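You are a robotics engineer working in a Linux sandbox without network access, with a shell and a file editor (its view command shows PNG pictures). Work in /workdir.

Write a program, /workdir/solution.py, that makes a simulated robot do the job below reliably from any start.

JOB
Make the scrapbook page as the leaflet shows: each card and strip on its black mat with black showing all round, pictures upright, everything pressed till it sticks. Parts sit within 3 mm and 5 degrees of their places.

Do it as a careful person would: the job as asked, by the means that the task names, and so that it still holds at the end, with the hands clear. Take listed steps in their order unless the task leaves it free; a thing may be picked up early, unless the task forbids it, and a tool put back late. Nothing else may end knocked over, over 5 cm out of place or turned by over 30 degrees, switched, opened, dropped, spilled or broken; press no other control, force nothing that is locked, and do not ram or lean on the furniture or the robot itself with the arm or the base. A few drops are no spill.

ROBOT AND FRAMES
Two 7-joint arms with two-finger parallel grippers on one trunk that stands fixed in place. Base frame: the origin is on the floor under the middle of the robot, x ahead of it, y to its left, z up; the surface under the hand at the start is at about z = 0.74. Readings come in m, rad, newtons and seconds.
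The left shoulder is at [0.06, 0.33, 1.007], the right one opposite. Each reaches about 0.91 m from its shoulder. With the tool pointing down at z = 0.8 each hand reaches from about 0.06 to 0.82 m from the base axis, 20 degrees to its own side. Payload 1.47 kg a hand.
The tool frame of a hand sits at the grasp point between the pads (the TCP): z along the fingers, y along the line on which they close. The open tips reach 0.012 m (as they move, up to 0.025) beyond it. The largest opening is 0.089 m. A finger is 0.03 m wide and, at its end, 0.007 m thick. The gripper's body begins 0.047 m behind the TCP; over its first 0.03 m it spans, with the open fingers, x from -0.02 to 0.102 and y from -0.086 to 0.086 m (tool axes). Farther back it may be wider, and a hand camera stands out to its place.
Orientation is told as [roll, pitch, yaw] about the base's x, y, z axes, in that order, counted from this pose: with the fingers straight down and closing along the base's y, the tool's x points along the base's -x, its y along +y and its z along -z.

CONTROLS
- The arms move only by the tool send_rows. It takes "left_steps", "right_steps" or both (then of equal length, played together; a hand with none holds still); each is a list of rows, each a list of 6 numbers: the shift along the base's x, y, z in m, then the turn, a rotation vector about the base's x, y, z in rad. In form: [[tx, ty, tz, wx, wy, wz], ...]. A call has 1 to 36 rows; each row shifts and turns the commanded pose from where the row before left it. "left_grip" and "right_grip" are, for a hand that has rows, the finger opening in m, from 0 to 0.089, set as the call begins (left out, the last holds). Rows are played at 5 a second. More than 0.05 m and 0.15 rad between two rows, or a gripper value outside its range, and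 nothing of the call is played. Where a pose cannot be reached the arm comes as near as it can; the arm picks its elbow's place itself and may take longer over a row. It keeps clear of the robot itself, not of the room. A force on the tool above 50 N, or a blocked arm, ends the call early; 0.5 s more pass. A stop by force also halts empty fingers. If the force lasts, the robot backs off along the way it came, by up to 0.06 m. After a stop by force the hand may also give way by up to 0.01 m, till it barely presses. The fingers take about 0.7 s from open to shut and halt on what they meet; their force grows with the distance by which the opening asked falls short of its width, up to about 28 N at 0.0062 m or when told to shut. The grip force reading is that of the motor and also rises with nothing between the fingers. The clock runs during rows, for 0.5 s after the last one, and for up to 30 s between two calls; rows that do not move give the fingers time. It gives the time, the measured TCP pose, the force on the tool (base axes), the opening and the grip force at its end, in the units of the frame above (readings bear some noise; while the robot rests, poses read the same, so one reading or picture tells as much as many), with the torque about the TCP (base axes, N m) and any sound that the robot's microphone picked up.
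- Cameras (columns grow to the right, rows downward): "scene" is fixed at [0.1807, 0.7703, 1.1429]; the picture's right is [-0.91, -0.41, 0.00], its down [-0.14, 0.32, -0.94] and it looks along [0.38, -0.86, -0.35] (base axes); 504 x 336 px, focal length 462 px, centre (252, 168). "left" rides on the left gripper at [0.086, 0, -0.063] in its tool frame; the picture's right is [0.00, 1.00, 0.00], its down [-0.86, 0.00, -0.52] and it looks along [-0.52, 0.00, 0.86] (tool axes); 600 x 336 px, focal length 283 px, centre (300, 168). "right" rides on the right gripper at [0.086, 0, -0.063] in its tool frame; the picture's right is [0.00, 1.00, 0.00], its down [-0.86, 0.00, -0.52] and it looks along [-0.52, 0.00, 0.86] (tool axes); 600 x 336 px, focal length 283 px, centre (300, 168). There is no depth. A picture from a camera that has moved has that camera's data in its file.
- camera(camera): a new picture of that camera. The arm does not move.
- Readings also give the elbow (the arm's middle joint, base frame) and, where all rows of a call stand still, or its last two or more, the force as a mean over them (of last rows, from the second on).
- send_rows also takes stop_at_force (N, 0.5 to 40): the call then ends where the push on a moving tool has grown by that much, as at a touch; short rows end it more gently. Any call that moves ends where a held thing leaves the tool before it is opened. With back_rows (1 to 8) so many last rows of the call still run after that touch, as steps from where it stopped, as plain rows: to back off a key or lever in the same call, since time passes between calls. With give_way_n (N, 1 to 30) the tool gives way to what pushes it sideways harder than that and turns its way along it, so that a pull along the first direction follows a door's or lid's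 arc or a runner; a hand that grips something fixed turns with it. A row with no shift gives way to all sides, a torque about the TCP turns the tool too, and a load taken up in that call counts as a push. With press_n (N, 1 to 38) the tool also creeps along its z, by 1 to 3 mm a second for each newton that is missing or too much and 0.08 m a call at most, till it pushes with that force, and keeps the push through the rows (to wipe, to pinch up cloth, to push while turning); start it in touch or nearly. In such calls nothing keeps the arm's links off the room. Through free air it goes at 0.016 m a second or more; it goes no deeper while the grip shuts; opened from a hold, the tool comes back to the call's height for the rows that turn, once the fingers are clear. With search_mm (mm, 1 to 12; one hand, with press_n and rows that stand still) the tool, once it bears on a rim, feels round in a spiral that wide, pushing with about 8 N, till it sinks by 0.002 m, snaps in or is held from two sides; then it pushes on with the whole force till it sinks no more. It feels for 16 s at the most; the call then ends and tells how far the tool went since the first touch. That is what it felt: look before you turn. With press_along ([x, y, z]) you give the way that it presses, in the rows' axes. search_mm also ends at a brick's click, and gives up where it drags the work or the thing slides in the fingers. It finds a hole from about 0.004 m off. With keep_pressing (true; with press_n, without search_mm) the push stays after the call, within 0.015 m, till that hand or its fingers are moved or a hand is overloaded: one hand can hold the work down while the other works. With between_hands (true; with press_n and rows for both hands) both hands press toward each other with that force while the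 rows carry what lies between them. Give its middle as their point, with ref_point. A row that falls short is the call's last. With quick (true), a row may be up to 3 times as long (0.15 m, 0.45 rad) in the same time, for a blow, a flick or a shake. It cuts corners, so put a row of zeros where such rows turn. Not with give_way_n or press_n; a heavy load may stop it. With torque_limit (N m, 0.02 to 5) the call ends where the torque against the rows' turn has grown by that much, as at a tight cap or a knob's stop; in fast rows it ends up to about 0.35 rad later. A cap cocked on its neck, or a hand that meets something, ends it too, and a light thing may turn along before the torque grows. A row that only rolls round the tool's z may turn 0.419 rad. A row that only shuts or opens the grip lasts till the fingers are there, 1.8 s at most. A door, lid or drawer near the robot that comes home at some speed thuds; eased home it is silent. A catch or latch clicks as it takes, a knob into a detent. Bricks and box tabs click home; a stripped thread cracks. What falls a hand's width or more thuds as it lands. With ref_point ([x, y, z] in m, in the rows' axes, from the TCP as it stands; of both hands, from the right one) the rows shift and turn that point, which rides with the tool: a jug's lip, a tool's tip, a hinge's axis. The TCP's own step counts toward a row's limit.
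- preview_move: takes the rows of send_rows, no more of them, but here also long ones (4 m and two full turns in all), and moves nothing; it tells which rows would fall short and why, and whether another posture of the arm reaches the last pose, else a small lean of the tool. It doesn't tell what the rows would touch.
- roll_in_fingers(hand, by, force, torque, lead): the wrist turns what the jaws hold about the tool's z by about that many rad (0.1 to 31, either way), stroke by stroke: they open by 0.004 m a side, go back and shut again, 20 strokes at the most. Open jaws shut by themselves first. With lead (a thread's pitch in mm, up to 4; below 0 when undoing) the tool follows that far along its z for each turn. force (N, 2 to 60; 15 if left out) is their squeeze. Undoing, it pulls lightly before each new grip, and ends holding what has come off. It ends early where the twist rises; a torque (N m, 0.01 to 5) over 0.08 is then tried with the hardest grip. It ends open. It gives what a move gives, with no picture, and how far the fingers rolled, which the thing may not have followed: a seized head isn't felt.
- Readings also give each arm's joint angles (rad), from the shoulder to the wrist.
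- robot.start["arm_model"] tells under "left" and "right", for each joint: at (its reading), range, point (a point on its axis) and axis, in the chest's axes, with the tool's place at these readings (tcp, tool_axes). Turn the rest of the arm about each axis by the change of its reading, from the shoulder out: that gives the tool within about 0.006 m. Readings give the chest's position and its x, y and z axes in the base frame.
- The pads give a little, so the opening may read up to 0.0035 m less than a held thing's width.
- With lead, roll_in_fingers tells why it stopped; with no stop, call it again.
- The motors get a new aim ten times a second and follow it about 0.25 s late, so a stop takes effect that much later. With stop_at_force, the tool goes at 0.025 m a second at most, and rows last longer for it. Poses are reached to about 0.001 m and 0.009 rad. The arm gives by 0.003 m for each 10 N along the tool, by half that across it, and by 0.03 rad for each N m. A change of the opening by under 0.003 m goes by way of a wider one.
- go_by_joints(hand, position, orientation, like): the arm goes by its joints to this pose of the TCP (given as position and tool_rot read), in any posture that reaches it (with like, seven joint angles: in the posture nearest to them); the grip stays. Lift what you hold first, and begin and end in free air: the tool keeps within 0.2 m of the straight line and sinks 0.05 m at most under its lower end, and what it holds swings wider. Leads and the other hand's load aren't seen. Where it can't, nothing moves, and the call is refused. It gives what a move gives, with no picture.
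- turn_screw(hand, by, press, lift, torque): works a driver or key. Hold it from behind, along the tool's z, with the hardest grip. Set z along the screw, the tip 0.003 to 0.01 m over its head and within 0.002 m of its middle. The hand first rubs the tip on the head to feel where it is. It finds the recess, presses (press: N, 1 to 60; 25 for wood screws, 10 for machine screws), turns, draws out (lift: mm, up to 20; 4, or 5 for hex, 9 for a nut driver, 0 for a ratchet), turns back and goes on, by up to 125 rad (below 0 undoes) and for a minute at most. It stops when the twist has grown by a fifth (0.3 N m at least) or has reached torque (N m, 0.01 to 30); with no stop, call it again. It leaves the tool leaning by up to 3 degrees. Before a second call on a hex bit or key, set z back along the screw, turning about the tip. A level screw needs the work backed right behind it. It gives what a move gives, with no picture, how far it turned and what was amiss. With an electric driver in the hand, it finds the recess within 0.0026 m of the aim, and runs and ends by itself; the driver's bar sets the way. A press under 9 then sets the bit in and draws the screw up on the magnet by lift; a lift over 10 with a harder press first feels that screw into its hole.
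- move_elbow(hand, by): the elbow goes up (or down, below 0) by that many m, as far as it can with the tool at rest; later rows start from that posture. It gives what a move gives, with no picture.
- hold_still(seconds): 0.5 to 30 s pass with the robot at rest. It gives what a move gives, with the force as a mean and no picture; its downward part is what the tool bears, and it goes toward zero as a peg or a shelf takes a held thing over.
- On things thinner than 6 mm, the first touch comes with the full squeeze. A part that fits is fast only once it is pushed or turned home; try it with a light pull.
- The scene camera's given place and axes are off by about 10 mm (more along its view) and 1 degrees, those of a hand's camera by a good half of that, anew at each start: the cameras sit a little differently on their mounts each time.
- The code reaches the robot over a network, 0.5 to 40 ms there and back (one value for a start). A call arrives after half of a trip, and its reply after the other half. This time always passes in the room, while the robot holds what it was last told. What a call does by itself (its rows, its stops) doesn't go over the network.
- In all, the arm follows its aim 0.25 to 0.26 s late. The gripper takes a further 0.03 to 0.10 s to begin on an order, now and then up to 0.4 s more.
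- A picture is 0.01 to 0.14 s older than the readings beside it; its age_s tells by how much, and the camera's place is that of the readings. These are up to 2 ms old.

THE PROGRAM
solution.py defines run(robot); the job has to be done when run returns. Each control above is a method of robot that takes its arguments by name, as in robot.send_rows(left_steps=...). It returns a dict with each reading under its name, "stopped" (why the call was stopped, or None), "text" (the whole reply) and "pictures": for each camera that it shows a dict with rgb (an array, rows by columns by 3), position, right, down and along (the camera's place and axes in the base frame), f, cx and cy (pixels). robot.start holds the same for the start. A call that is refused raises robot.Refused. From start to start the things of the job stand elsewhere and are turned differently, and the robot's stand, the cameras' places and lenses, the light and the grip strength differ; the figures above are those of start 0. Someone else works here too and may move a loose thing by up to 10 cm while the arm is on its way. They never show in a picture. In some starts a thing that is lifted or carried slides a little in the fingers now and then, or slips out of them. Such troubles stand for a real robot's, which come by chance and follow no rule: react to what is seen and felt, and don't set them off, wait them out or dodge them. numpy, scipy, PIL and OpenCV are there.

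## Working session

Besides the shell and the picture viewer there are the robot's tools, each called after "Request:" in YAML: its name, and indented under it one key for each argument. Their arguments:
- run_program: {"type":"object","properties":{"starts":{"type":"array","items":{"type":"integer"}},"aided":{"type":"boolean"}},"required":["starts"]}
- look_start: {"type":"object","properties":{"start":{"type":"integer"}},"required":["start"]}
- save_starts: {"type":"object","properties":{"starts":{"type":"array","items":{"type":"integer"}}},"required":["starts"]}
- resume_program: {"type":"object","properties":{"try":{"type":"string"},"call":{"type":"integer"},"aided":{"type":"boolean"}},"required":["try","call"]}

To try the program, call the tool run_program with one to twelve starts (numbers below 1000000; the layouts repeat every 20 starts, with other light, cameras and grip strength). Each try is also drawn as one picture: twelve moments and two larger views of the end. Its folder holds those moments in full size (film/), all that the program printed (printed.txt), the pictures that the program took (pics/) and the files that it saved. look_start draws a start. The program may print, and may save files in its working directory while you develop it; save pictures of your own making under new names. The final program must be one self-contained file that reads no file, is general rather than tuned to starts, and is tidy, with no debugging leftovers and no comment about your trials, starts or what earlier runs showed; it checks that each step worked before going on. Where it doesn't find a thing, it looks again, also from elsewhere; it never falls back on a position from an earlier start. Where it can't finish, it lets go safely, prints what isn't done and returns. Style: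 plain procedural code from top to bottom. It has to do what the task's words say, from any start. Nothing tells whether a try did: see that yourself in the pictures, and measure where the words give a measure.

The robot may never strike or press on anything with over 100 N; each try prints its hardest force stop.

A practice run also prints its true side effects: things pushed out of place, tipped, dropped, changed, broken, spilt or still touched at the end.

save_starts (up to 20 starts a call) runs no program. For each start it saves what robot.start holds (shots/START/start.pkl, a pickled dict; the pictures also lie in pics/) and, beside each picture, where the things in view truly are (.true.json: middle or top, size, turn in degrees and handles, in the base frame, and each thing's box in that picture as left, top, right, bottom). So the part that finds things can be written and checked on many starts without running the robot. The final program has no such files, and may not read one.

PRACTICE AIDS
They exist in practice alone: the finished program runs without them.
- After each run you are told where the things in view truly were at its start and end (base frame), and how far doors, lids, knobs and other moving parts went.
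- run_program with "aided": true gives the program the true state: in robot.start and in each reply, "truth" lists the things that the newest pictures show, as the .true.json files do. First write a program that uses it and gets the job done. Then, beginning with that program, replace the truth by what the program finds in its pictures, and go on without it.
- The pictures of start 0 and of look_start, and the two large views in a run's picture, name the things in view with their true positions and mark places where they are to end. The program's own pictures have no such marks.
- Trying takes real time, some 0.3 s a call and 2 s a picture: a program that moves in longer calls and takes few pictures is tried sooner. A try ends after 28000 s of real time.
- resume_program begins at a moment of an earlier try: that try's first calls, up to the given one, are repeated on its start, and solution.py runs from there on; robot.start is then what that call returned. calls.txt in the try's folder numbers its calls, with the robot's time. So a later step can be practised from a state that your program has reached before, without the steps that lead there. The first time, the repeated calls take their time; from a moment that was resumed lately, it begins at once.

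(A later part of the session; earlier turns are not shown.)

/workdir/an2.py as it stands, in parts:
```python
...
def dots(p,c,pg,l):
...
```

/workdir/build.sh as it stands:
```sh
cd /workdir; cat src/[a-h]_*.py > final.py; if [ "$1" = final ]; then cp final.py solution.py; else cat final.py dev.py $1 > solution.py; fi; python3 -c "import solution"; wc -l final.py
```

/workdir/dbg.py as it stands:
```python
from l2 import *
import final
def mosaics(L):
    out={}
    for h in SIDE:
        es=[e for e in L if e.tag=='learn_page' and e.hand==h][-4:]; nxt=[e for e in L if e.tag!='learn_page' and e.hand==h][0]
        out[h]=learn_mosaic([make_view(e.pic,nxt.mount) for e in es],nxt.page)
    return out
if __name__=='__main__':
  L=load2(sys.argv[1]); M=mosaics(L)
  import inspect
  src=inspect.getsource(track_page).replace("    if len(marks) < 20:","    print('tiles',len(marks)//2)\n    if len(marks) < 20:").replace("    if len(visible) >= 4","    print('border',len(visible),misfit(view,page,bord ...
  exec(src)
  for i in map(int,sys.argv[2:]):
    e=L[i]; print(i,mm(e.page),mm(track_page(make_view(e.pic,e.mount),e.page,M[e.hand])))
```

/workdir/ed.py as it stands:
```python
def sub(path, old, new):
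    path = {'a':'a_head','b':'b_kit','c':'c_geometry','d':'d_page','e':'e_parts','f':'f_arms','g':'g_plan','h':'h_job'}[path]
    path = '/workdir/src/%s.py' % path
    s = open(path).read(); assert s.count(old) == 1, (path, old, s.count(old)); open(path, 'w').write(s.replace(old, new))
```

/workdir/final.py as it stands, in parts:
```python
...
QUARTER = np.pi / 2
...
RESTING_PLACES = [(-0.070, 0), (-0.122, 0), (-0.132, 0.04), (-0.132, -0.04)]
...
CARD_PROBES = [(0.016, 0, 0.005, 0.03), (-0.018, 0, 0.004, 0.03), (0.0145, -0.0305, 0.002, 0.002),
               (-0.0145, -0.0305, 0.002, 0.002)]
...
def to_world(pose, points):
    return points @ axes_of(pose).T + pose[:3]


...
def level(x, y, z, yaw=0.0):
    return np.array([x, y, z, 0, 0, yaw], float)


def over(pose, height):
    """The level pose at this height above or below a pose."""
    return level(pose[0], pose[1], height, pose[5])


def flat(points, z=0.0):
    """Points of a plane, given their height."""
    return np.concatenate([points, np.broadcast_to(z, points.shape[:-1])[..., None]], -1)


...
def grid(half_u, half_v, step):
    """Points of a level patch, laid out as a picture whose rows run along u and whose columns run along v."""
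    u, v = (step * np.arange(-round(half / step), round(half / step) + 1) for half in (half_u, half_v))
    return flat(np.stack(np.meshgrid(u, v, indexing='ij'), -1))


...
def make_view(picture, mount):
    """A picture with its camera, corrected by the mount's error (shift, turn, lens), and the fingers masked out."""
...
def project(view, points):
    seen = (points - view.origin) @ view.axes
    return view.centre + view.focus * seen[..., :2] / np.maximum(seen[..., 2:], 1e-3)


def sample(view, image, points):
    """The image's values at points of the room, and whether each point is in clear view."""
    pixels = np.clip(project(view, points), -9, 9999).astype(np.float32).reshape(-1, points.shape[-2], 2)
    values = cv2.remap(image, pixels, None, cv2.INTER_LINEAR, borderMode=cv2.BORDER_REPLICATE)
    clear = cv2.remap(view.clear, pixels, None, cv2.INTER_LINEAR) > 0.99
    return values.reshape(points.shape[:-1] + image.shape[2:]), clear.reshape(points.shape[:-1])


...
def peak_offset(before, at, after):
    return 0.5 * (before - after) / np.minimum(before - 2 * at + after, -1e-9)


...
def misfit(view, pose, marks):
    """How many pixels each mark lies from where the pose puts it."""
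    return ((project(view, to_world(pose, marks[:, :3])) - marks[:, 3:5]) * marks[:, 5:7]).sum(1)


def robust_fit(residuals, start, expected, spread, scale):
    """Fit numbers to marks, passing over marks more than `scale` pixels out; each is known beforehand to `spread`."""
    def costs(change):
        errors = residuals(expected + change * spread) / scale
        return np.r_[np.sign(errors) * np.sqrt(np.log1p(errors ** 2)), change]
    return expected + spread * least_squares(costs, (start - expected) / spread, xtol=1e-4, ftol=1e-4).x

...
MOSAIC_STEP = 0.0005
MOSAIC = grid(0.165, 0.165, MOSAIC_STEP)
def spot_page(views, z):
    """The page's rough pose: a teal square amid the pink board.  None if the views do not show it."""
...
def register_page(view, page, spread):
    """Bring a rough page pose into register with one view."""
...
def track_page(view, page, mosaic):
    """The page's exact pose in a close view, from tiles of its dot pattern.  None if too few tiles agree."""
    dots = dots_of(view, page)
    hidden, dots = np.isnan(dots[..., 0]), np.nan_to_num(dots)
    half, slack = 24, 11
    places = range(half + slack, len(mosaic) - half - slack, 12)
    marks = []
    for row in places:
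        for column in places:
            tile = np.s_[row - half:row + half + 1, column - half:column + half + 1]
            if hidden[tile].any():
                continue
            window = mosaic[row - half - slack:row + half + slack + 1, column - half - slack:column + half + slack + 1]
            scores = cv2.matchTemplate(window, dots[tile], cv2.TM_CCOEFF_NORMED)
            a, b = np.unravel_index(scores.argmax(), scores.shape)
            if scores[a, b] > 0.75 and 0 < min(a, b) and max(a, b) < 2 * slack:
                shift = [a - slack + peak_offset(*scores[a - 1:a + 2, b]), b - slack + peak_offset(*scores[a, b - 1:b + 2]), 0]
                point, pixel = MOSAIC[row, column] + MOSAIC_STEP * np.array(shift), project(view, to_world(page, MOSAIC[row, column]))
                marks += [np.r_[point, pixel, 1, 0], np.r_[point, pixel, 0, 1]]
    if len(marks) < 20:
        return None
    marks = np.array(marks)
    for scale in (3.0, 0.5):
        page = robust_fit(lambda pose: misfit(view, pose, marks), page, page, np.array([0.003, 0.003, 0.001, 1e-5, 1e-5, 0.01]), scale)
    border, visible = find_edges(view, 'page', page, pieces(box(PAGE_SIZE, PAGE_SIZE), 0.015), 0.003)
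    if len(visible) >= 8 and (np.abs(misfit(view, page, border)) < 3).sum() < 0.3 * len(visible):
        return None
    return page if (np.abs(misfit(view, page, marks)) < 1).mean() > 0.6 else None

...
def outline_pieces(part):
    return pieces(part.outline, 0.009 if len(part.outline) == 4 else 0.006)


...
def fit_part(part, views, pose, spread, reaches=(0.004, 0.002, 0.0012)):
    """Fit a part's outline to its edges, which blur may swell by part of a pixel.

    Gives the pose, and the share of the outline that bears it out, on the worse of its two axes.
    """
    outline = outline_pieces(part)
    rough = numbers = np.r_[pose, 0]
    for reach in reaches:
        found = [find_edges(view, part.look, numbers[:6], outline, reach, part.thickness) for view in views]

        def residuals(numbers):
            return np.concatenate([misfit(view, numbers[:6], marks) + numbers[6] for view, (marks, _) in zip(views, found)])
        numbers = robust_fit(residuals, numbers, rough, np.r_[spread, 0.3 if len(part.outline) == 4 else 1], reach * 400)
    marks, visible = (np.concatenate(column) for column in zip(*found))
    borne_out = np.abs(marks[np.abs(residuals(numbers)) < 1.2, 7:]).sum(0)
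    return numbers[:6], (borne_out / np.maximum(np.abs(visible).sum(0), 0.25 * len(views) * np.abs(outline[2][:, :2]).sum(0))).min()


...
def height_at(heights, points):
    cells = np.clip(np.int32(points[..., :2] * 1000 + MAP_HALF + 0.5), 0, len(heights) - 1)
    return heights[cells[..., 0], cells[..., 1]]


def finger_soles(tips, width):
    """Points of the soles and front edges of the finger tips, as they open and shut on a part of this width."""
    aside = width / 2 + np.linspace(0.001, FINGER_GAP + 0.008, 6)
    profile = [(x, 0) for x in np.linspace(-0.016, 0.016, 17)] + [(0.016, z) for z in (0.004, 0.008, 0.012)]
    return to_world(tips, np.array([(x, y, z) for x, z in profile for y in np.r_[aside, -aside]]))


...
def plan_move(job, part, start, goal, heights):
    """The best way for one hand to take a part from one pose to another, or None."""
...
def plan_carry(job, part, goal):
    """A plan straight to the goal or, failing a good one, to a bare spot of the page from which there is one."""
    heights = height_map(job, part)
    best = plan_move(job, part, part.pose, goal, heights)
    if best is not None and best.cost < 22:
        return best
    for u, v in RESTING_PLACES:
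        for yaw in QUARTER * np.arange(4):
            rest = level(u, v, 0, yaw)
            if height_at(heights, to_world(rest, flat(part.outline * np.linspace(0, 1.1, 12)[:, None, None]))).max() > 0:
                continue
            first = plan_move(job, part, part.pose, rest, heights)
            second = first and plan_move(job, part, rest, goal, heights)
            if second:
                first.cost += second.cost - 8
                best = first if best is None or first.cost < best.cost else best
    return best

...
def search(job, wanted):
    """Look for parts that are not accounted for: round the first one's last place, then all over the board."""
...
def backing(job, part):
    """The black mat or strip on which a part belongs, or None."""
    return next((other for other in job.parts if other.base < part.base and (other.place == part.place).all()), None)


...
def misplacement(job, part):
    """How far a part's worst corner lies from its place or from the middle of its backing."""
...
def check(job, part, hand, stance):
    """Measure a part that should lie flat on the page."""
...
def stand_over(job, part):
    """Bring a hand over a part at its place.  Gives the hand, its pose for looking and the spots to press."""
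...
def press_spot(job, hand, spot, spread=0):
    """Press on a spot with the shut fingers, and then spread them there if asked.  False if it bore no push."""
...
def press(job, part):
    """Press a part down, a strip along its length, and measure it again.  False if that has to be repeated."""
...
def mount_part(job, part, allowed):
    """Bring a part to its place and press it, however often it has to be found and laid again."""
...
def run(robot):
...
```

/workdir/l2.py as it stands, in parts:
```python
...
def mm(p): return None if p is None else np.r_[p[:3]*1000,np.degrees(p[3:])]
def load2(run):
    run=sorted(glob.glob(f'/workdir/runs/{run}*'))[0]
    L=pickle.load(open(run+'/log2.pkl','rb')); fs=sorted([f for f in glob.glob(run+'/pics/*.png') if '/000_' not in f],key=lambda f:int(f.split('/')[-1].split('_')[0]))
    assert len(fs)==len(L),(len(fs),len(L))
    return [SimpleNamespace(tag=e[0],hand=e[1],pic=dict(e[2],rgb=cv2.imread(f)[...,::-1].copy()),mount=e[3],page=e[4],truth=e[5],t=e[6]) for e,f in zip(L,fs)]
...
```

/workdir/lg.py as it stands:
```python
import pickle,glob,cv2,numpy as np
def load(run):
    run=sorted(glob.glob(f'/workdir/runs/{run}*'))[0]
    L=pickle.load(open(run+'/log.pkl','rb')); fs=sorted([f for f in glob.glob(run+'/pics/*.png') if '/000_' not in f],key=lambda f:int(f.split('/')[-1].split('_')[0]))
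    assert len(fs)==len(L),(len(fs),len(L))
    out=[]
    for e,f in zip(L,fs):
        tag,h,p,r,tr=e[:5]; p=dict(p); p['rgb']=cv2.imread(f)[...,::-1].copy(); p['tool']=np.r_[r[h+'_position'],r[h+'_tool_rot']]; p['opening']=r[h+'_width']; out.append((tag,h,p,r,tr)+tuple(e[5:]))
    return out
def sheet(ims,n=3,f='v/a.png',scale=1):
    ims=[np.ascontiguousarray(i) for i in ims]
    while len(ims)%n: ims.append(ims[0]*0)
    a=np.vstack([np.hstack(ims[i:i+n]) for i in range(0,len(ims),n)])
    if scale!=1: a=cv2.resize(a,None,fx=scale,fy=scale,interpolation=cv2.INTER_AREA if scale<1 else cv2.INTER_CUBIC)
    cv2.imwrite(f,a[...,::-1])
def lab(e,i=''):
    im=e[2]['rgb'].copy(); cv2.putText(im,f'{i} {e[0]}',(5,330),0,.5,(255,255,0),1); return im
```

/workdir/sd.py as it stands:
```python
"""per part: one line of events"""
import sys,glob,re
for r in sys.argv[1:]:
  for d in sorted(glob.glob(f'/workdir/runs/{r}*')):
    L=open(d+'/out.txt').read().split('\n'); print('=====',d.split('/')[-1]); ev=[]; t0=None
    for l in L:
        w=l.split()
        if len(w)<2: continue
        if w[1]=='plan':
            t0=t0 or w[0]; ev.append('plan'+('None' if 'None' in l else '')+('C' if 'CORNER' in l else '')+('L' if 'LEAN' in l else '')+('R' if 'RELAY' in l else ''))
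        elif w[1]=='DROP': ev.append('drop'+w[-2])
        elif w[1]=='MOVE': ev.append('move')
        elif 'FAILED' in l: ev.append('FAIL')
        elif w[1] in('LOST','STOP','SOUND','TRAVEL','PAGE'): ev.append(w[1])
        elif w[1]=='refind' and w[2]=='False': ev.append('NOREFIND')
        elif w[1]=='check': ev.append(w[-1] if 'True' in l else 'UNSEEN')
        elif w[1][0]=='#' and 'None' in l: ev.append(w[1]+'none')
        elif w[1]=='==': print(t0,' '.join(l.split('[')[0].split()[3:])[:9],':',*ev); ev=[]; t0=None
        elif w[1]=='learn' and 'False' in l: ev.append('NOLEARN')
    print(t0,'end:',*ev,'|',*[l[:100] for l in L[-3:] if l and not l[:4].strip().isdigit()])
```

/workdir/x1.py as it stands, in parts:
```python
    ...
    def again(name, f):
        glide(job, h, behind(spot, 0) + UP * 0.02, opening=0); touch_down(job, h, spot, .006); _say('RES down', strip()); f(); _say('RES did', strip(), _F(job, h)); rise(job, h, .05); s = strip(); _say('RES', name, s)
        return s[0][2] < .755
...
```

```bash
cd /workdir && python3 - <<'EOF'
from ed import sub
sub('h', '''    """Mark the finished parts that the fingers may loosen in taking a stray part, to press them again later."""
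    soles = finger_soles(tips, width)
    for other in job.parts:
        if other.done and (other.place != part.place).any():
            outline = np.float32(to_world(other.pose, flat(other.outline))[:, :2] * 1000)
            if max(cv2.pointPolygonTest(outline, (x, y), True) for x, y, _ in soles * 1000) > -4:
                for layer in job.parts:
                    layer.brushed |= (layer.place == other.place).all()
''', '''    """Mark the finished parts that a stray part or the fingers taking it may loosen, to press them again."""
    points = np.vstack([finger_soles(tips, width), to_world(part.pose, outline_pieces(part)[0])])
    for other in job.parts:
        if other.done and (other.place != part.place).any():
            outline = np.float32(to_world(other.pose, flat(other.outline))[:, :2] * 1000)
            if max(cv2.pointPolygonTest(outline, (x, y), True) for x, y, _ in points * 1000) > -2:
                for layer in job.parts:
                    layer.brushed |= layer.done and (layer.place == other.place).all()
''')
sub('h', '''    hand, stance, spots = stand_over(job, part)
    pressed = all(press_spot(job, hand, spot) for spot in spots)
    check(job, part, hand, stance)
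''', '''    hand, stance, spots = stand_over(job, part)
    before = part.pose
    pressed = all(press_spot(job, hand, spot) for spot in spots)
    check(job, part, hand, stance)
''')
sub('h', '''            pressed = False
    return pressed
''', '''            pressed = False
    return pressed and np.linalg.norm(part.pose[:2] - before[:2]) < 0.0008
''')
sub('h', "if press(job, part) and part.seen and misplacement", "if press(job, part) and misplacement")
sub('h', '''def make_page(job):
''', '''def look_over(job, parts):
    """Check finished parts again.  Pressing a card or band also presses the black part under it."""
    for part in parts:
        if not any(other.done and backing(job, other) is part for other in job.parts):
            check(job, part, *stand_over(job, part)[:2])
            if part.brushed or not part.seen or misplacement(job, part) > 0.003:
                mount_part(job, part, 0.0026)


def make_page(job):
''')
sub('h', '''    # Look the page over.  Pressing a card or band again also presses the black part under it.
    for part in job.parts:
        if part.look != 'black':
            check(job, part, *stand_over(job, part)[:2])
            if part.brushed or not part.seen or misplacement(job, part) > 0.0032:
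                mount_part(job, part, 0.0026)
''', '''        look_over(job, [other for other in job.parts if other.brushed])
    look_over(job, job.parts)
''')
sub('h', "except (GiveUp, robot.Refused) as trouble", "except (GiveUp, robot.Refused, ValueError) as trouble")
EOF
sh build.sh; awk 'length>120 {print FILENAME": "FNR": "$0}' src/*.py
```

```text
1159 final.py
src/b_kit.py: 11: HALF_PLANE = np.array([(1.8, -17), (2.6, -4.8), (19.3, 5.8), (19.3, 8.3), (2.3, 1.6), (1.9, 14.3), (8, 18.3), (8, 20.3)])
src/c_geometry.py: 130:     points = middles[:, None, None] + along[:, None, None] * halves[:, None, None] + across[:, None] * normals[:, None, None]
src/d_page.py: 16:         evidence = evidence + clear[..., None] * np.dstack([teal > 10, teal < -40, np.abs(teal + 15) < 25]).astype(np.float32)
src/d_page.py: 99:                 shift = [a - slack + peak_offset(*scores[a - 1:a + 2, b]), b - slack + peak_offset(*scores[a, b - 1:b + 2]), 0]
src/d_page.py: 100:                 point, pixel = MOSAIC[row, column] + MOSAIC_STEP * np.array(shift), project(view, to_world(page, MOSAIC[row, column]))
src/d_page.py: 106:         page = robust_fit(lambda pose: misfit(view, pose, marks), page, page, np.array([0.003, 0.003, 0.001, 1e-5, 1e-5, 0.01]), scale)
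src/e_parts.py: 47:             return np.concatenate([misfit(view, numbers[:6], marks) + numbers[6] for view, (marks, _) in zip(views, found)])
src/e_parts.py: 48:         numbers = robust_fit(residuals, numbers, rough, np.r_[spread, 0.3 if len(part.outline) == 4 else 1], reach * 400)
src/e_parts.py: 51:     return numbers[:6], (borne_out / np.maximum(np.abs(visible).sum(0), 0.25 * len(views) * np.abs(outline[2][:, :2]).sum(0))).min()
src/e_parts.py: 56:     means = [sample(view, view.rgb.astype(np.float32), to_world(pose, grid(half_u, half_v, 0.001) + [u, v, 0.004]))[0].mean((0, 1))
src/e_parts.py: 105:             points = to_world(other.pose, np.vstack([flat(other.outline), outline_pieces(other)[0]]) + [0, 0, other.thickness])
src/g_plan.py: 114:             if height_at(heights, to_world(rest, flat(part.outline * np.linspace(0, 1.1, 12)[:, None, None]))).max() > 0:
src/h_job.py: 72:             page = track_page(view, register_page(view, rough, np.array([0.02, 0.02, 0.001, 1e-5, 1e-5, 0.05])), arm.mosaic)
src/h_job.py: 95:     spots += [(0, v) for v in (0.28, -0.28, 0.28, -0.28, 0.1, -0.1, 0.45, -0.42)] + [(-0.17, v) for v in (0.25, 0, -0.25)]
```

```bash
cd /workdir && python3 - <<'EOF'
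from ed import sub
sub('b', '''HALF_PLANE = np.array([(1.8, -17), (2.6, -4.8), (19.3, 5.8), (19.3, 8.3), (2.3, 1.6), (1.9, 14.3), (8, 18.3), (8, 20.3)])
''', '''HALF_PLANE = np.array([(1.8, -17), (2.6, -4.8), (19.3, 5.8), (19.3, 8.3), (2.3, 1.6), (1.9, 14.3), (8, 18.3),
                       (8, 20.3)])
''')
sub('c', '''    points = middles[:, None, None] + along[:, None, None] * halves[:, None, None] + across[:, None] * normals[:, None, None]
''', '''    points = (middles[:, None, None] + along[:, None, None] * halves[:, None, None]
              + across[:, None] * normals[:, None, None])
''')
sub('d', '''        evidence = evidence + clear[..., None] * np.dstack([teal > 10, teal < -40, np.abs(teal + 15) < 25]).astype(np.float32)
''', '''        kinds = np.dstack([teal > 10, teal < -40, np.abs(teal + 15) < 25])      # page, board, neither
        evidence = evidence + (clear[..., None] & kinds).astype(np.float32)
''')
sub('d', '''    half, slack = 24, 11
    places = range(half + slack, len(mosaic) - half - slack, 12)
    marks = []
    for row in places:
        for column in places:
            tile = np.s_[row - half:row + half + 1, column - half:column + half + 1]
            if hidden[tile].any():
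                continue
            window = mosaic[row - half - slack:row + half + slack + 1, column - half - slack:column + half + slack + 1]
            scores = cv2.matchTemplate(window, dots[tile], cv2.TM_CCOEFF_NORMED)
            a, b = np.unravel_index(scores.argmax(), scores.shape)
            if scores[a, b] > 0.75 and 0 < min(a, b) and max(a, b) < 2 * slack:
                shift = [a - slack + peak_offset(*scores[a - 1:a + 2, b]), b - slack + peak_offset(*scores[a, b - 1:b + 2]), 0]
                point, pixel = MOSAIC[row, column] + MOSAIC_STEP * np.array(shift), project(view, to_world(page, MOSAIC[row, column]))
                marks += [np.r_[point, pixel, 1, 0], np.r_[point, pixel, 0, 1]]
    if len(marks) < 20:
        return None
    marks = np.array(marks)
    for scale in (3.0, 0.5):
        page = robust_fit(lambda pose: misfit(view, pose, marks), page, page, np.array([0.003, 0.003, 0.001, 1e-5, 1e-5, 0.01]), scale)
''', '''    half, slack = 24, 11
    marks = []
    for row, column in product(range(half + slack, len(mosaic) - half - slack, 12), repeat=2):
        tile, window = (np.s_[row - n:row + n + 1, column - n:column + n + 1] for n in (half, half + slack))
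        if hidden[tile].any():
            continue
        scores = cv2.matchTemplate(mosaic[window], dots[tile], cv2.TM_CCOEFF_NORMED)
        a, b = np.unravel_index(scores.argmax(), scores.shape)
        if scores[a, b] > 0.75 and 0 < min(a, b) and max(a, b) < 2 * slack:
            peak = np.array([a + peak_offset(*scores[a - 1:a + 2, b]), b + peak_offset(*scores[a, b - 1:b + 2])])
            point = MOSAIC[row, column] + MOSAIC_STEP * flat(peak - slack)
            pixel = project(view, to_world(page, MOSAIC[row, column]))
            marks += [np.r_[point, pixel, 1, 0], np.r_[point, pixel, 0, 1]]
    if len(marks) < 20:
        return None
    marks, spread = np.array(marks), np.array([0.003, 0.003, 0.001, 1e-5, 1e-5, 0.01])
    for scale in (3.0, 0.5):
        page = robust_fit(lambda pose: misfit(view, pose, marks), page, page, spread, scale)
    # The dots repeat, so the page's border has to bear the pose out.
''')
sub('e', '''    rough = numbers = np.r_[pose, 0]
''', '''    rough = numbers = np.r_[pose, 0]
    spread = np.r_[spread, 0.3 if len(part.outline) == 4 else 1]
''')
sub('e', '''            return np.concatenate([misfit(view, numbers[:6], marks) + numbers[6] for view, (marks, _) in zip(views, found)])
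        numbers = robust_fit(residuals, numbers, rough, np.r_[spread, 0.3 if len(part.outline) == 4 else 1], reach * 400)
''', '''            errors = [misfit(view, numbers[:6], marks) for view, (marks, _) in zip(views, found)]
            return np.concatenate(errors) + numbers[6]
        numbers = robust_fit(residuals, numbers, rough, spread, reach * 400)
''')
sub('e', '''    return numbers[:6], (borne_out / np.maximum(np.abs(visible).sum(0), 0.25 * len(views) * np.abs(outline[2][:, :2]).sum(0))).min()
''', '''    due = np.maximum(np.abs(visible).sum(0), 0.25 * len(views) * np.abs(outline[2][:, :2]).sum(0))
    return numbers[:6], (borne_out / due).min()
''')
sub('e', '''    means = [sample(view, view.rgb.astype(np.float32), to_world(pose, grid(half_u, half_v, 0.001) + [u, v, 0.004]))[0].mean((0, 1))
             for u, v, half_u, half_v in CARD_PROBES]
''', '''    patches = [to_world(pose, grid(half_u, half_v, 0.001) + [u, v, 0.004]) for u, v, half_u, half_v in CARD_PROBES]
    means = [sample(view, view.rgb.astype(np.float32), patch)[0].mean((0, 1)) for patch in patches]
''')
sub('e', '''            points = to_world(other.pose, np.vstack([flat(other.outline), outline_pieces(other)[0]]) + [0, 0, other.thickness])
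''', '''            rim = np.vstack([flat(other.outline), outline_pieces(other)[0]])
            points = to_world(other.pose, rim + [0, 0, other.thickness])
''')
sub('g', '''    for u, v in RESTING_PLACES:
        for yaw in QUARTER * np.arange(4):
            rest = level(u, v, 0, yaw)
            if height_at(heights, to_world(rest, flat(part.outline * np.linspace(0, 1.1, 12)[:, None, None]))).max() > 0:
                continue
            first = plan_move(job, part, part.pose, rest, heights)
            second = first and plan_move(job, part, rest, goal, heights)
            if second:
                first.cost += second.cost - 8
                best = first if best is None or first.cost < best.cost else best
''', '''    face = flat(part.outline * np.linspace(0, 1.1, 12)[:, None, None])
    for (u, v), yaw in product(RESTING_PLACES, QUARTER * np.arange(4)):
        rest = level(u, v, 0, yaw)
        if height_at(heights, to_world(rest, face)).max() > 0:
            continue
        first = plan_move(job, part, part.pose, rest, heights)
        second = first and plan_move(job, part, rest, goal, heights)
        if second:
            first.cost += second.cost - 8
            best = first if best is None or first.cost < best.cost else best
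''')
sub('h', '''            page = track_page(view, register_page(view, rough, np.array([0.02, 0.02, 0.001, 1e-5, 1e-5, 0.05])), arm.mosaic)
''', '''            rough = register_page(view, rough, np.array([0.02, 0.02, 0.001, 1e-5, 1e-5, 0.05]))
            page = track_page(view, rough, arm.mosaic)
''')
sub('h', '''    spots += [(0, v) for v in (0.28, -0.28, 0.28, -0.28, 0.1, -0.1, 0.45, -0.42)] + [(-0.17, v) for v in (0.25, 0, -0.25)]
''', '''    spots += [(0, v) for v in (0.28, -0.28, 0.28, -0.28, 0.1, -0.1, 0.45, -0.42)]
    spots += [(-0.17, v) for v in (0.25, 0, -0.25)]
''')
EOF
sh build.sh; awk 'length>120 {print FILENAME": "FNR": "$0}' src/*.py; python3 -m pyflakes final.py 2>&1 | head; python3 - <<'EOF'
from dbg import *
L=load2('043_start23'); M=mosaics(L)
for i in (23,24,27): e=L[i]; print(mm(track_page(make_view(e.pic,e.mount),e.page,M[e.hand])), mm(spot_page([make_view(e.pic,e.mount)],.748)))
EOF
```

```text
1167 final.py
python3.13: No module named pyflakes
[579.2  40.3 747.9  -0.    0.    0. ] None
[579.3  40.5 747.8   0.    0.    0. ] [578. -36. 748.   0.   0.   0.]
[579.4  40.2 748.2  -0.    0.    0.1] None
```

Request:
run_program:
  starts: [27,21,40,28,33,36,47,32]
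  aided: true

```text
start 27: the program ran to its end; ended at 856 s after 575 calls; force stops 0; side effects: none; picture: runs/045_start27/film.png
truly, at the start (base frame, m): thin black strip middle [0.62, 0.335, 0.756], turned 0.0 degrees; orange pattern strip middle [0.62, 0.28, 0.756], turned 0.0 degrees; small black mat middle [0.695, -0.242, 0.756], turned -90.0 degrees; small beach print middle [0.695, -0.128, 0.756], turned -90.0 degrees; small black mat middle [0.585, -0.242, 0.756], turned -90.0 degrees; motto card middle [0.585, -0.128, 0.756], turned -90.0 degrees; small black mat middle [0.475, -0.242, 0.756], turned -90.0 degrees; small hills print middle [0.475, -0.128, 0.756], turned -90.0 degrees; broad black strip middle [0.62, 0.464, 0.756], turned 0.0 degrees; grey marbled band middle [0.62, 0.396, 0.756], turned 0.0 degrees; gold chipboard star middle [0.462, 0.295, 0.757], turned -90.0 degrees; brown chipboard compass middle [0.46, 0.365, 0.756], turned -90.0 degrees; red chipboard aeroplane middle [0.46, 0.435, 0.757], turned -90.0 degrees; polka-dot album page middle [0.58, 0.09, 0.747], turned -90.0 degrees; pink project board middle [0.58, 0.09, 0.747], turned -90.0 degrees
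truly, at the end (base frame, m): thin black strip middle [0.667, 0.089, 0.75], turned -90.0 degrees; orange pattern strip middle [0.667, 0.09, 0.754], turned -90.0 degrees; small black mat middle [0.591, -0.004, 0.75], turned -90.0 degrees; small beach print middle [0.592, 0.183, 0.754], turned -89.0 degrees; small black mat middle [0.59, 0.09, 0.75], turned -89.0 degrees; motto card middle [0.59, 0.09, 0.754], turned -90.0 degrees; small black mat middle [0.59, 0.183, 0.75], turned -90.0 degrees; small hills print middle [0.591, -0.004, 0.754], turned -89.0 degrees; broad black strip middle [0.511, 0.091, 0.75], turned -90.0 degrees; grey marbled band middle [0.511, 0.09, 0.754], turned -90.0 degrees; gold chipboard star middle [0.462, 0.295, 0.757], turned -90.0 degrees; brown chipboard compass middle [0.46, 0.365, 0.756], turned -90.0 degrees; red chipboard aeroplane middle [0.708, -0.025, 0.75], turned -90.0 degrees
Not done: aeroplane, compass, star

start 21: the program ran to its end; ended at 1033 s after 736 calls; force stops 0; side effects: none; picture: runs/045_start21/film.png
truly, at the start (base frame, m): thin black strip middle [0.42, 0.135, 0.756], turned 0.0 degrees; orange pattern strip middle [0.42, 0.08, 0.756], turned 0.0 degrees; small black mat middle [0.495, -0.442, 0.756], turned -90.0 degrees; small beach print middle [0.495, -0.328, 0.756], turned -90.0 degrees; small black mat middle [0.385, -0.442, 0.756], turned -90.0 degrees; motto card middle [0.385, -0.328, 0.756], turned -90.0 degrees; small black mat middle [0.275, -0.442, 0.756], turned -90.0 degrees; small hills print middle [0.275, -0.328, 0.756], turned -90.0 degrees; broad black strip middle [0.42, 0.264, 0.756], turned 0.0 degrees; grey marbled band middle [0.42, 0.196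, 0.756], turned 0.0 degrees; gold chipboard star middle [0.262, 0.095, 0.757], turned -90.0 degrees; brown chipboard compass middle [0.26, 0.165, 0.756], turned -90.0 degrees; red chipboard aeroplane middle [0.26, 0.235, 0.757], turned -90.0 degrees; polka-dot album page middle [0.38, -0.11, 0.747], turned -90.0 degrees; pink project board middle [0.38, -0.11, 0.747], turned -90.0 degrees; scrapbook page leaflet middle [0.712, -0.187, 0.873], turned -88.0 degrees
truly, at the end (base frame, m): thin black strip middle [0.467, -0.11, 0.75], turned -90.0 degrees; orange pattern strip middle [0.467, -0.11, 0.754], turned -90.0 degrees; small black mat middle [0.391, -0.204, 0.75], turned -90.0 degrees; small beach print middle [0.392, -0.016, 0.754], turned -89.0 degrees; small black mat middle [0.392, -0.016, 0.75], turned -89.0 degrees; motto card middle [0.392, -0.11, 0.754], turned -90.0 degrees; small black mat middle [0.391, -0.109, 0.75], turned -90.0 degrees; small hills print middle [0.391, -0.204, 0.754], turned -90.0 degrees; broad black strip middle [0.312, -0.11, 0.75], turned -90.0 degrees; grey marbled band middle [0.312, -0.11, 0.754], turned -90.0 degrees; gold chipboard star middle [0.26, -0.22, 0.75], turned -90.0 degrees; brown chipboard compass middle [0.258, 0.0, 0.75], turned -89.0 degrees; red chipboard aeroplane middle [0.509, -0.224, 0.751], turned -90.0 degrees
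The page is finished.

start 40: the program ran to its end; ended at 1292 s after 863 calls; force stops 0; side effects: none; picture: runs/045_start40/film.png
truly, at the start (base frame, m): thin black strip middle [0.62, 0.185, 0.756], turned 0.0 degrees; orange pattern strip middle [0.62, 0.13, 0.756], turned 0.0 degrees; small black mat middle [0.695, -0.392, 0.756], turned -90.0 degrees; small beach print middle [0.695, -0.278, 0.756], turned -90.0 degrees; small black mat middle [0.585, -0.392, 0.756], turned -90.0 degrees; motto card middle [0.585, -0.278, 0.756], turned -90.0 degrees; small black mat middle [0.475, -0.392, 0.756], turned -90.0 degrees; small hills print middle [0.475, -0.278, 0.756], turned -90.0 degrees; broad black strip middle [0.62, 0.314, 0.756], turned 0.0 degrees; grey marbled band middle [0.62, 0.246, 0.756], turned 0.0 degrees; gold chipboard star middle [0.462, 0.145, 0.757], turned -90.0 degrees; brown chipboard compass middle [0.46, 0.215, 0.756], turned -90.0 degrees; red chipboard aeroplane middle [0.46, 0.285, 0.757], turned -90.0 degrees; polka-dot album page middle [0.58, -0.06, 0.747], turned -90.0 degrees; pink project board middle [0.58, -0.06, 0.747], turned -90.0 degrees
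truly, at the end (base frame, m): thin black strip middle [0.667, -0.06, 0.75], turned -90.0 degrees; orange pattern strip middle [0.667, -0.06, 0.754], turned -90.0 degrees; small black mat middle [0.591, -0.153, 0.75], turned -91.0 degrees; small beach print middle [0.591, 0.035, 0.754], turned -91.0 degrees; small black mat middle [0.591, 0.035, 0.75], turned -91.0 degrees; motto card middle [0.591, -0.059, 0.754], turned -90.0 degrees; small black mat middle [0.591, -0.059, 0.75], turned -90.0 degrees; small hills print middle [0.591, -0.153, 0.754], turned -91.0 degrees; broad black strip middle [0.512, -0.059, 0.75], turned -90.0 degrees; grey marbled band middle [0.511, -0.059, 0.754], turned -90.0 degrees; gold chipboard star middle [0.459, -0.169, 0.75], turned -90.0 degrees; brown chipboard compass middle [0.456, 0.051, 0.75], turned -90.0 degrees
The page is finished.

start 28: the program ran to its end; ended at 1034 s after 715 calls; force stops 0; side effects: none; picture: runs/045_start28/film.png
truly, at the start (base frame, m): thin black strip middle [0.42, 0.335, 0.756], turned 0.0 degrees; orange pattern strip middle [0.42, 0.28, 0.756], turned 0.0 degrees; small black mat middle [0.495, -0.242, 0.756], turned -90.0 degrees; small beach print middle [0.495, -0.128, 0.756], turned -90.0 degrees; small black mat middle [0.385, -0.242, 0.756], turned -90.0 degrees; motto card middle [0.385, -0.128, 0.756], turned -90.0 degrees; small black mat middle [0.275, -0.242, 0.756], turned -90.0 degrees; small hills print middle [0.275, -0.128, 0.756], turned -90.0 degrees; broad black strip middle [0.42, 0.464, 0.756], turned 0.0 degrees; grey marbled band middle [0.42, 0.396, 0.756], turned 0.0 degrees; gold chipboard star middle [0.262, 0.295, 0.757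], turned -90.0 degrees; brown chipboard compass middle [0.26, 0.365, 0.756], turned -90.0 degrees; red chipboard aeroplane middle [0.26, 0.435, 0.757], turned -90.0 degrees; polka-dot album page middle [0.38, 0.09, 0.747], turned -90.0 degrees; pink project board middle [0.38, 0.09, 0.747], turned -90.0 degrees; scrapbook page leaflet middle [0.695, 0.121, 0.873], turned -100.0 degrees
truly, at the end (base frame, m): thin black strip middle [0.467, 0.092, 0.75], turned -90.0 degrees; orange pattern strip middle [0.467, 0.091, 0.754], turned -90.0 degrees; small black mat middle [0.391, -0.004, 0.75], turned -90.0 degrees; small beach print middle [0.391, 0.184, 0.754], turned -90.0 degrees; small black mat middle [0.391, 0.09, 0.75], turned -90.0 degrees; motto card middle [0.391, 0.089, 0.754], turned -90.0 degrees; small black mat middle [0.39, 0.184, 0.75], turned -90.0 degrees; small hills print middle [0.391, -0.004, 0.754], turned -90.0 degrees; broad black strip middle [0.312, 0.09, 0.75], turned -90.0 degrees; grey marbled band middle [0.312, 0.09, 0.754], turned -90.0 degrees; gold chipboard star middle [0.259, -0.02, 0.75], turned -90.0 degrees; brown chipboard compass middle [0.257, 0.2, 0.75], turned -90.0 degrees
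The page is finished.

start 33: the program ran to its end; ended at 1046 s after 732 calls; force stops 0; side effects: none; picture: runs/045_start33/film.png
truly, at the start (base frame, m): thin black strip middle [0.42, 0.285, 0.756], turned 0.0 degrees; orange pattern strip middle [0.42, 0.23, 0.756], turned 0.0 degrees; small black mat middle [0.495, -0.292, 0.756], turned -90.0 degrees; small beach print middle [0.495, -0.178, 0.756], turned -90.0 degrees; small black mat middle [0.385, -0.292, 0.756], turned -90.0 degrees; motto card middle [0.385, -0.178, 0.756], turned -90.0 degrees; small black mat middle [0.275, -0.292, 0.756], turned -90.0 degrees; small hills print middle [0.275, -0.178, 0.756], turned -90.0 degrees; broad black strip middle [0.42, 0.414, 0.756], turned 0.0 degrees; grey marbled band middle [0.42, 0.346, 0.756], turned 0.0 degrees; gold chipboard star middle [0.262, 0.245, 0.757], turned -90.0 degrees; brown chipboard compass middle [0.26, 0.315, 0.756], turned -90.0 degrees; red chipboard aeroplane middle [0.26, 0.385, 0.757], turned -90.0 degrees; polka-dot album page middle [0.38, 0.04, 0.747], turned -90.0 degrees; pink project board middle [0.38, 0.04, 0.747], turned -90.0 degrees; scrapbook page leaflet middle [0.707, 0.044, 0.873], turned -89.0 degrees
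truly, at the end (base frame, m): thin black strip middle [0.466, 0.039, 0.75], turned -90.0 degrees; orange pattern strip middle [0.466, 0.04, 0.754], turned -90.0 degrees; small black mat middle [0.391, -0.054, 0.75], turned -90.0 degrees; small beach print middle [0.392, 0.134, 0.754], turned -89.0 degrees; small black mat middle [0.392, 0.135, 0.75], turned -90.0 degrees; motto card middle [0.391, 0.041, 0.754], turned -90.0 degrees; small black mat middle [0.391, 0.041, 0.75], turned -90.0 degrees; small hills print middle [0.391, -0.053, 0.754], turned -91.0 degrees; broad black strip middle [0.311, 0.039, 0.75], turned -90.0 degrees; grey marbled band middle [0.311, 0.04, 0.754], turned -90.0 degrees; gold chipboard star middle [0.259, -0.069, 0.75], turned -90.0 degrees; brown chipboard compass middle [0.257, 0.149, 0.75], turned -91.0 degrees; red chipboard aeroplane middle [0.508, -0.075, 0.75], turned -90.0 degrees
The page is finished.

start 36: the program ran to its end; ended at 1048 s after 717 calls; force stops 0; side effects: none; picture: runs/045_start36/film.png
truly, at the start (base frame, m): thin black strip middle [0.52, 0.335, 0.756], turned 0.0 degrees; orange pattern strip middle [0.52, 0.28, 0.756], turned 0.0 degrees; small black mat middle [0.595, -0.242, 0.756], turned -90.0 degrees; small beach print middle [0.595, -0.128, 0.756], turned -90.0 degrees; small black mat middle [0.485, -0.242, 0.756], turned -90.0 degrees; motto card middle [0.485, -0.128, 0.756], turned -90.0 degrees; small black mat middle [0.375, -0.242, 0.756], turned -90.0 degrees; small hills print middle [0.375, -0.128, 0.756], turned -90.0 degrees; broad black strip middle [0.52, 0.464, 0.756], turned 0.0 degrees; grey marbled band middle [0.52, 0.396, 0.756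], turned 0.0 degrees; gold chipboard star middle [0.362, 0.295, 0.757], turned -90.0 degrees; brown chipboard compass middle [0.36, 0.365, 0.756], turned -90.0 degrees; red chipboard aeroplane middle [0.36, 0.435, 0.757], turned -90.0 degrees; polka-dot album page middle [0.48, 0.09, 0.747], turned -90.0 degrees; pink project board middle [0.48, 0.09, 0.747], turned -90.0 degrees; scrapbook page leaflet middle [0.781, 0.216, 0.873], turned -93.0 degrees
truly, at the end (base frame, m): thin black strip middle [0.567, 0.09, 0.75], turned -90.0 degrees; orange pattern strip middle [0.567, 0.09, 0.754], turned -90.0 degrees; small black mat middle [0.491, -0.003, 0.75], turned -90.0 degrees; small beach print middle [0.491, 0.184, 0.754], turned -90.0 degrees; small black mat middle [0.491, 0.091, 0.75], turned -90.0 degrees; motto card middle [0.491, 0.091, 0.754], turned -90.0 degrees; small black mat middle [0.491, 0.185, 0.75], turned -89.0 degrees; small hills print middle [0.492, -0.003, 0.754], turned -90.0 degrees; broad black strip middle [0.411, 0.091, 0.75], turned -90.0 degrees; grey marbled band middle [0.411, 0.09, 0.754], turned -90.0 degrees; gold chipboard star middle [0.359, -0.021, 0.75], turned -91.0 degrees; brown chipboard compass middle [0.357, 0.2, 0.75], turned -90.0 degrees
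The page is finished.

start 47: the program ran to its end; ended at 871 s after 607 calls; force stops 0; side effects: none; picture: runs/045_start47/film.png
truly, at the start (base frame, m): thin black strip middle [0.62, 0.335, 0.756], turned 0.0 degrees; orange pattern strip middle [0.62, 0.28, 0.756], turned 0.0 degrees; small black mat middle [0.695, -0.242, 0.756], turned -90.0 degrees; small beach print middle [0.695, -0.128, 0.756], turned -90.0 degrees; small black mat middle [0.585, -0.242, 0.756], turned -90.0 degrees; motto card middle [0.585, -0.128, 0.756], turned -90.0 degrees; small black mat middle [0.475, -0.242, 0.756], turned -90.0 degrees; small hills print middle [0.475, -0.128, 0.756], turned -90.0 degrees; broad black strip middle [0.62, 0.464, 0.756], turned 0.0 degrees; grey marbled band middle [0.62, 0.396, 0.756], turned 0.0 degrees; gold chipboard star middle [0.462, 0.295, 0.757], turned -90.0 degrees; brown chipboard compass middle [0.46, 0.365, 0.756], turned -90.0 degrees; red chipboard aeroplane middle [0.46, 0.435, 0.757], turned -90.0 degrees; polka-dot album page middle [0.58, 0.09, 0.747], turned -90.0 degrees; pink project board middle [0.58, 0.09, 0.747], turned -90.0 degrees; scrapbook page leaflet middle [0.882, 0.201, 0.873], turned -91.0 degrees
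truly, at the end (base frame, m): thin black strip middle [0.667, 0.09, 0.75], turned -90.0 degrees; orange pattern strip middle [0.667, 0.09, 0.754], turned -90.0 degrees; small black mat middle [0.591, -0.004, 0.75], turned -89.0 degrees; small beach print middle [0.591, 0.184, 0.754], turned -90.0 degrees; small black mat middle [0.592, 0.091, 0.75], turned -90.0 degrees; motto card middle [0.592, 0.09, 0.754], turned -90.0 degrees; small black mat middle [0.591, 0.183, 0.75], turned -90.0 degrees; small hills print middle [0.591, -0.004, 0.754], turned -90.0 degrees; broad black strip middle [0.511, 0.09, 0.75], turned -90.0 degrees; grey marbled band middle [0.511, 0.09, 0.754], turned -91.0 degrees; gold chipboard star middle [0.462, 0.295, 0.757], turned -90.0 degrees; brown chipboard compass middle [0.46, 0.365, 0.756], turned -90.0 degrees; red chipboard aeroplane middle [0.708, -0.025, 0.75], turned -90.0 degrees
Not done: aeroplane, compass, star

start 32: the program ran to its end; ended at 1062 s after 744 calls; force stops 0; side effects: none; picture: runs/045_start32/film.png
truly, at the start (base frame, m): thin black strip middle [0.52, 0.185, 0.756], turned 0.0 degrees; orange pattern strip middle [0.52, 0.13, 0.756], turned 0.0 degrees; small black mat middle [0.595, -0.392, 0.756], turned -90.0 degrees; small beach print middle [0.595, -0.278, 0.756], turned -90.0 degrees; small black mat middle [0.485, -0.392, 0.756], turned -90.0 degrees; motto card middle [0.485, -0.278, 0.756], turned -90.0 degrees; small black mat middle [0.375, -0.392, 0.756], turned -90.0 degrees; small hills print middle [0.375, -0.278, 0.756], turned -90.0 degrees; broad black strip middle [0.52, 0.314, 0.756], turned 0.0 degrees; grey marbled band middle [0.52, 0.246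, 0.756], turned 0.0 degrees; gold chipboard star middle [0.362, 0.145, 0.757], turned -90.0 degrees; brown chipboard compass middle [0.36, 0.215, 0.756], turned -90.0 degrees; red chipboard aeroplane middle [0.36, 0.285, 0.757], turned -90.0 degrees; polka-dot album page middle [0.48, -0.06, 0.747], turned -90.0 degrees; pink project board middle [0.48, -0.06, 0.747], turned -90.0 degrees
truly, at the end (base frame, m): small beach print middle [0.492, 0.035, 0.754], turned -90.0 degrees; small black mat middle [0.491, 0.035, 0.75], turned -90.0 degrees; motto card middle [0.491, -0.059, 0.754], turned -90.0 degrees; small black mat middle [0.491, -0.059, 0.75], turned -90.0 degrees; small hills print middle [0.49, -0.154, 0.754], turned -91.0 degrees; broad black strip middle [0.411, -0.06, 0.75], turned -90.0 degrees; grey marbled band middle [0.411, -0.06, 0.754], turned -90.0 degrees; gold chipboard star middle [0.359, -0.17, 0.75], turned -90.0 degrees; brown chipboard compass middle [0.356, 0.051, 0.75], turned -90.0 degrees
The page is finished.
```

```bash
cd /workdir && cat > sq.py <<'EOF'
"""only the parts with something to tell, and the true end errors against the page"""
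import sys,subprocess,re,glob,pickle,numpy as np
from final import kit
for r in sys.argv[1:]:
  for d in sorted(glob.glob(f'/workdir/runs/{r}*')):
    out=subprocess.run(['python3','sd.py',d.split('/')[-1]+'/../'+d.split('/')[-1]+'/.'[:0]],capture_output=True,text=True).stdout if 0 else None
out=subprocess.run(['python3','sd.py']+sys.argv[1:],capture_output=True,text=True).stdout
for l in out.split('\n'):
    if not re.search(r': plan \d\.\d \d\.\d$',l): print(l)
EOF
python3 sq.py 045
```

```text
===== 045_start21
None end: 1.4 0.8 0.7 1.3 0.7 1.4 0.9 0.5 | The page is finished.
===== 045_start27
467 beach pri : planC 1.2 1.3
806 end: planC 0.6 | Stopped: no hand reaches the aeroplane Not done: aeroplane, compass, star
===== 045_start28
None end: 0.7 1.3 0.6 1.2 1.3 0.6 0.4 0.2 | The page is finished.
===== 045_start32
722 orange st : plan 4.3 plan 1.7 1.8
None end: 1.1 1.3 1.5 0.9 2.1 0.7 1.6 0.3 | The page is finished.
===== 045_start33
None end: 1.6 1.6 1.6 1.2 1.9 0.7 1.1 0.8 | The page is finished.
===== 045_start36
None end: 1.0 1.3 1.0 0.9 0.6 0.7 0.6 1.1 | The page is finished.
===== 045_start40
720 orange st : plan 0.4 #60none #61none UNSEEN #62none #63none UNSEEN #64none #65none UNSEEN planL FAIL plan FAIL plan 0.9 0.8
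1031 aeroplane : planR 302.0 plan 1.4 1.2
None end: 1.6 0.4 1.6 0.8 0.8 1.2 1.6 0.5 | The page is finished.
===== 045_start47
486 beach pri : planC 0.9 0.7
828 end: planC 0.9 | Stopped: no hand reaches the aeroplane Not done: aeroplane, compass, star
```

```bash
cd /workdir && awk '$1>=745 && $1<=1031' runs/045_start40/out.txt | cut -c1-150 | grep -v "  check \|settle"; echo; grep -E "grey|orange" runs/045_start32/out.txt | grep -v "  check" | cut -c1-150; python3 l2.py 045_start40 59 60 61 62 64 66
```

```text
 746  picked 0.0233 27.5 [ 34.1  -0.  -22.5  -0.2  -0.4  90.3]
 752   #58 carry orange strip [86.9 -0.1 11.5  2.3 -0.1 -0.5] | [87.  0. 10.  0.] tilt 3
 756  laid [86.1 -0.3  0. ] tip z 5.4 [-0.9, 0.7, 0.2]
 761   #59 check orange strip [86.3 -0.2  4.2 -0.1 -0.   0. ] | [86.  0.  4.  0.]
 770    touch True -0.4
 773    pressing [-2.0, -1.3, 16.7]
 781    touch True -0.7
 784    pressing [-0.4, -0.3, 15.1]
 792    touch True -0.5
 795    pressing [-0.6, 0.6, 15.5]
 803    touch False -3.5
 806   #60 check orange strip None | [  86. -140.    2.    0.] tilt 3
 812   #61 check orange strip None | [  86. -140.    2.    0.] tilt 3
 822    touch False -4.0
 824    pressing [-1.6, 0.1, 15.1]
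 832   #62 check orange strip None | [  86. -140.    2.    0.] tilt 3
 837   #63 check orange strip None | [  86. -140.    2.    0.] tilt 3
 848    touch False -3.6
 851    pressing [-0.8, -0.5, 14.9]
 858   #64 check orange strip None | [  86. -140.    2.    0.] tilt 3
 863   #65 check orange strip None | [  86. -140.    2.    0.] tilt 3
 870   #66 search orange strip [  86.2 -137.4    6.4    3.1   -1.    -0.4] | [  86. -140.    2.    0.] tilt 3
 870  plan orange strip right 0 LEAN1 cost 12.2 tips [  86.  -172.2    2.    -1.    -3.1   89.6] 
 882   #68 inspect orange strip [  86.1 -140.4    1.6    2.8   -1.4   -0.5] | [  86. -140.    2.    0.] tilt 3
 888  PICK FAILED 0.0146 0.0 None
 900  refind True [581.7 -60.6 748.1   0.    0.   -0.2]
 908   #70 search orange strip [  86.6 -138.7    4.9    0.1   -0.    -0.4] | [  86. -140.    2.    0.] tilt 3
 908  plan orange strip right 4 cost 12.2 tips [  86.3 -173.7    2.4    0.     0.    89.6] 
 918   #72 inspect orange strip [  85.8 -139.9    1.4    2.9    1.1   -0.3] | [  86. -140.    2.    0.] tilt 3
 924  PICK FAILED 0.0146 0.0 None
 935  refind True [581.7 -60.6 748.1   0.    0.   -0.2]
 943   #74 search orange strip [  86.5 -138.4    5.     0.1    0.    -0.4] | [  86. -140.    2.    0.] tilt 3
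 943  plan orange strip right 34 cost 12.3 tips [  86.8 -103.4    4.     0.     0.   -90.4] 
 951   #76 inspect orange strip [  86.2 -139.9    2.5    2.5    1.    -0.4] | [  86. -140.    2.    0.] tilt 3
 962  picked 0.0231 27.9 [ 35.2  -0.  -26.6   2.5   1.   90.3]
 966   #77 carry orange strip [87.9 -1.5 10.3  0.   0.4 -0.2] | [88. -1. 10.  0.] tilt 1
 976  laid [85.9 -0.2 -0.1] tip z 6.0 [-0.1, 0.3, 0.2]
 981   #78 check orange strip [85.8  0.3  4.2 -0.  -0.  -0. ] | [86.  0.  4.  0.]
 990    touch True -0.3
 993    pressing [-2.5, -0.6, 15.3]
1001    touch True -0.3
1004    pressing [-2.3, -1.3, 15.2]
1013    touch True -0.4
1016    pressing [-2.0, 0.0, 15.0]
1024    touch True -0.3
1027    pressing [-2.2, -0.4, 15.7]
1031   #79 check orange strip [85.8  0.1  4.1 -0.  -0.  -0. ] | [86.  0.  4.  0.]
1031 == done orange strip [-0.2  0.1  0.   0.   0.  -0. ]
1031  plan aeroplane left 4 cost 5.9 tips [-119.6  352.6    3.9    0.     0.    90.5] RELAY [-132.   40.    0.    0.    0.    0.]

  83   #8 search grey band [ 39.5 306.4   6.1  -0.    0.   90. ] | [ 40. 306.   6.  90.]
 122   #10 search orange strip [ 39.5 189.9   5.6  -0.    0.   90.1] | [ 40. 190.   6.  90.]
 629  plan grey band left 4 cost 11.2 tips [  74.5  306.5    3.6    0.     0.  -180. ] 
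 642   #52 inspect grey band [ 38.2 306.3   6.5  -0.1  -0.   90. ] | [ 39. 306.   6.  90.]
 657   #53 carry grey band [-69.8  -3.4  11.6  -0.    0.4  -0.4] | [-70.  -3.  12.   0.]
 673   #54 check grey band [-70.2   0.1   4.   -0.    0.    0.2] | [-70.   0.   4.   0.]
 722   #55 check grey band [-70.2   0.1   4.1  -0.    0.    0.2] | [-70.   0.   4.   0.]
 722 == done grey band [-0.2  0.1  0.   0.   0.   0.2]
 722  plan orange strip left 4 cost 12.5 tips [  74.5  189.9    3.1    0.     0.  -179.9] 
 732   #57 inspect orange strip [ 38.5 190.6   6.3  -0.1  -0.   90. ] | [ 39. 190.   6.  90.]
 750   #58 carry orange strip [85.2 -4.1 10.5 -0.6 -0.2 -0.2] | [85. -4. 10.  0.] tilt 1
 762   #59 check orange strip [82.5 -0.1  4.1 -0.   0.   0. ] | [83.  0.  4.  0.]
 762  plan orange strip right 4 cost 11.2 tips [ 82.5 -35.1   4.    0.    0.   90. ] 
 780   #61 inspect orange strip [82.6 -0.3  4.3 -0.   0.  -0. ] | [83.  0.  4.  0.]
 792   #62 carry orange strip [85.8 -1.4  9.6 -0.3 -0.4 -0.2] | [86. -1. 10.  0.]
 802   #63 check orange strip [86.6  0.2  4.  -0.1  0.  -0.2] | [87.  0.  4.  0.]
 851   #64 check orange strip [86.6  0.3  4.1 -0.1  0.  -0.2] | [87.  0.  4.  0.]
 851 == done orange strip [ 0.6  0.3  0.   0.   0.  -0.2]
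1035   #83 check grey band [-70.1   0.2   3.9  -0.   -0.    0.2] | [-70.   0.   4.   0.]
1040   #84 check orange strip [86.7  0.6  3.9  0.   0.  -0.2] | [87.  1.  4.  0.]
```

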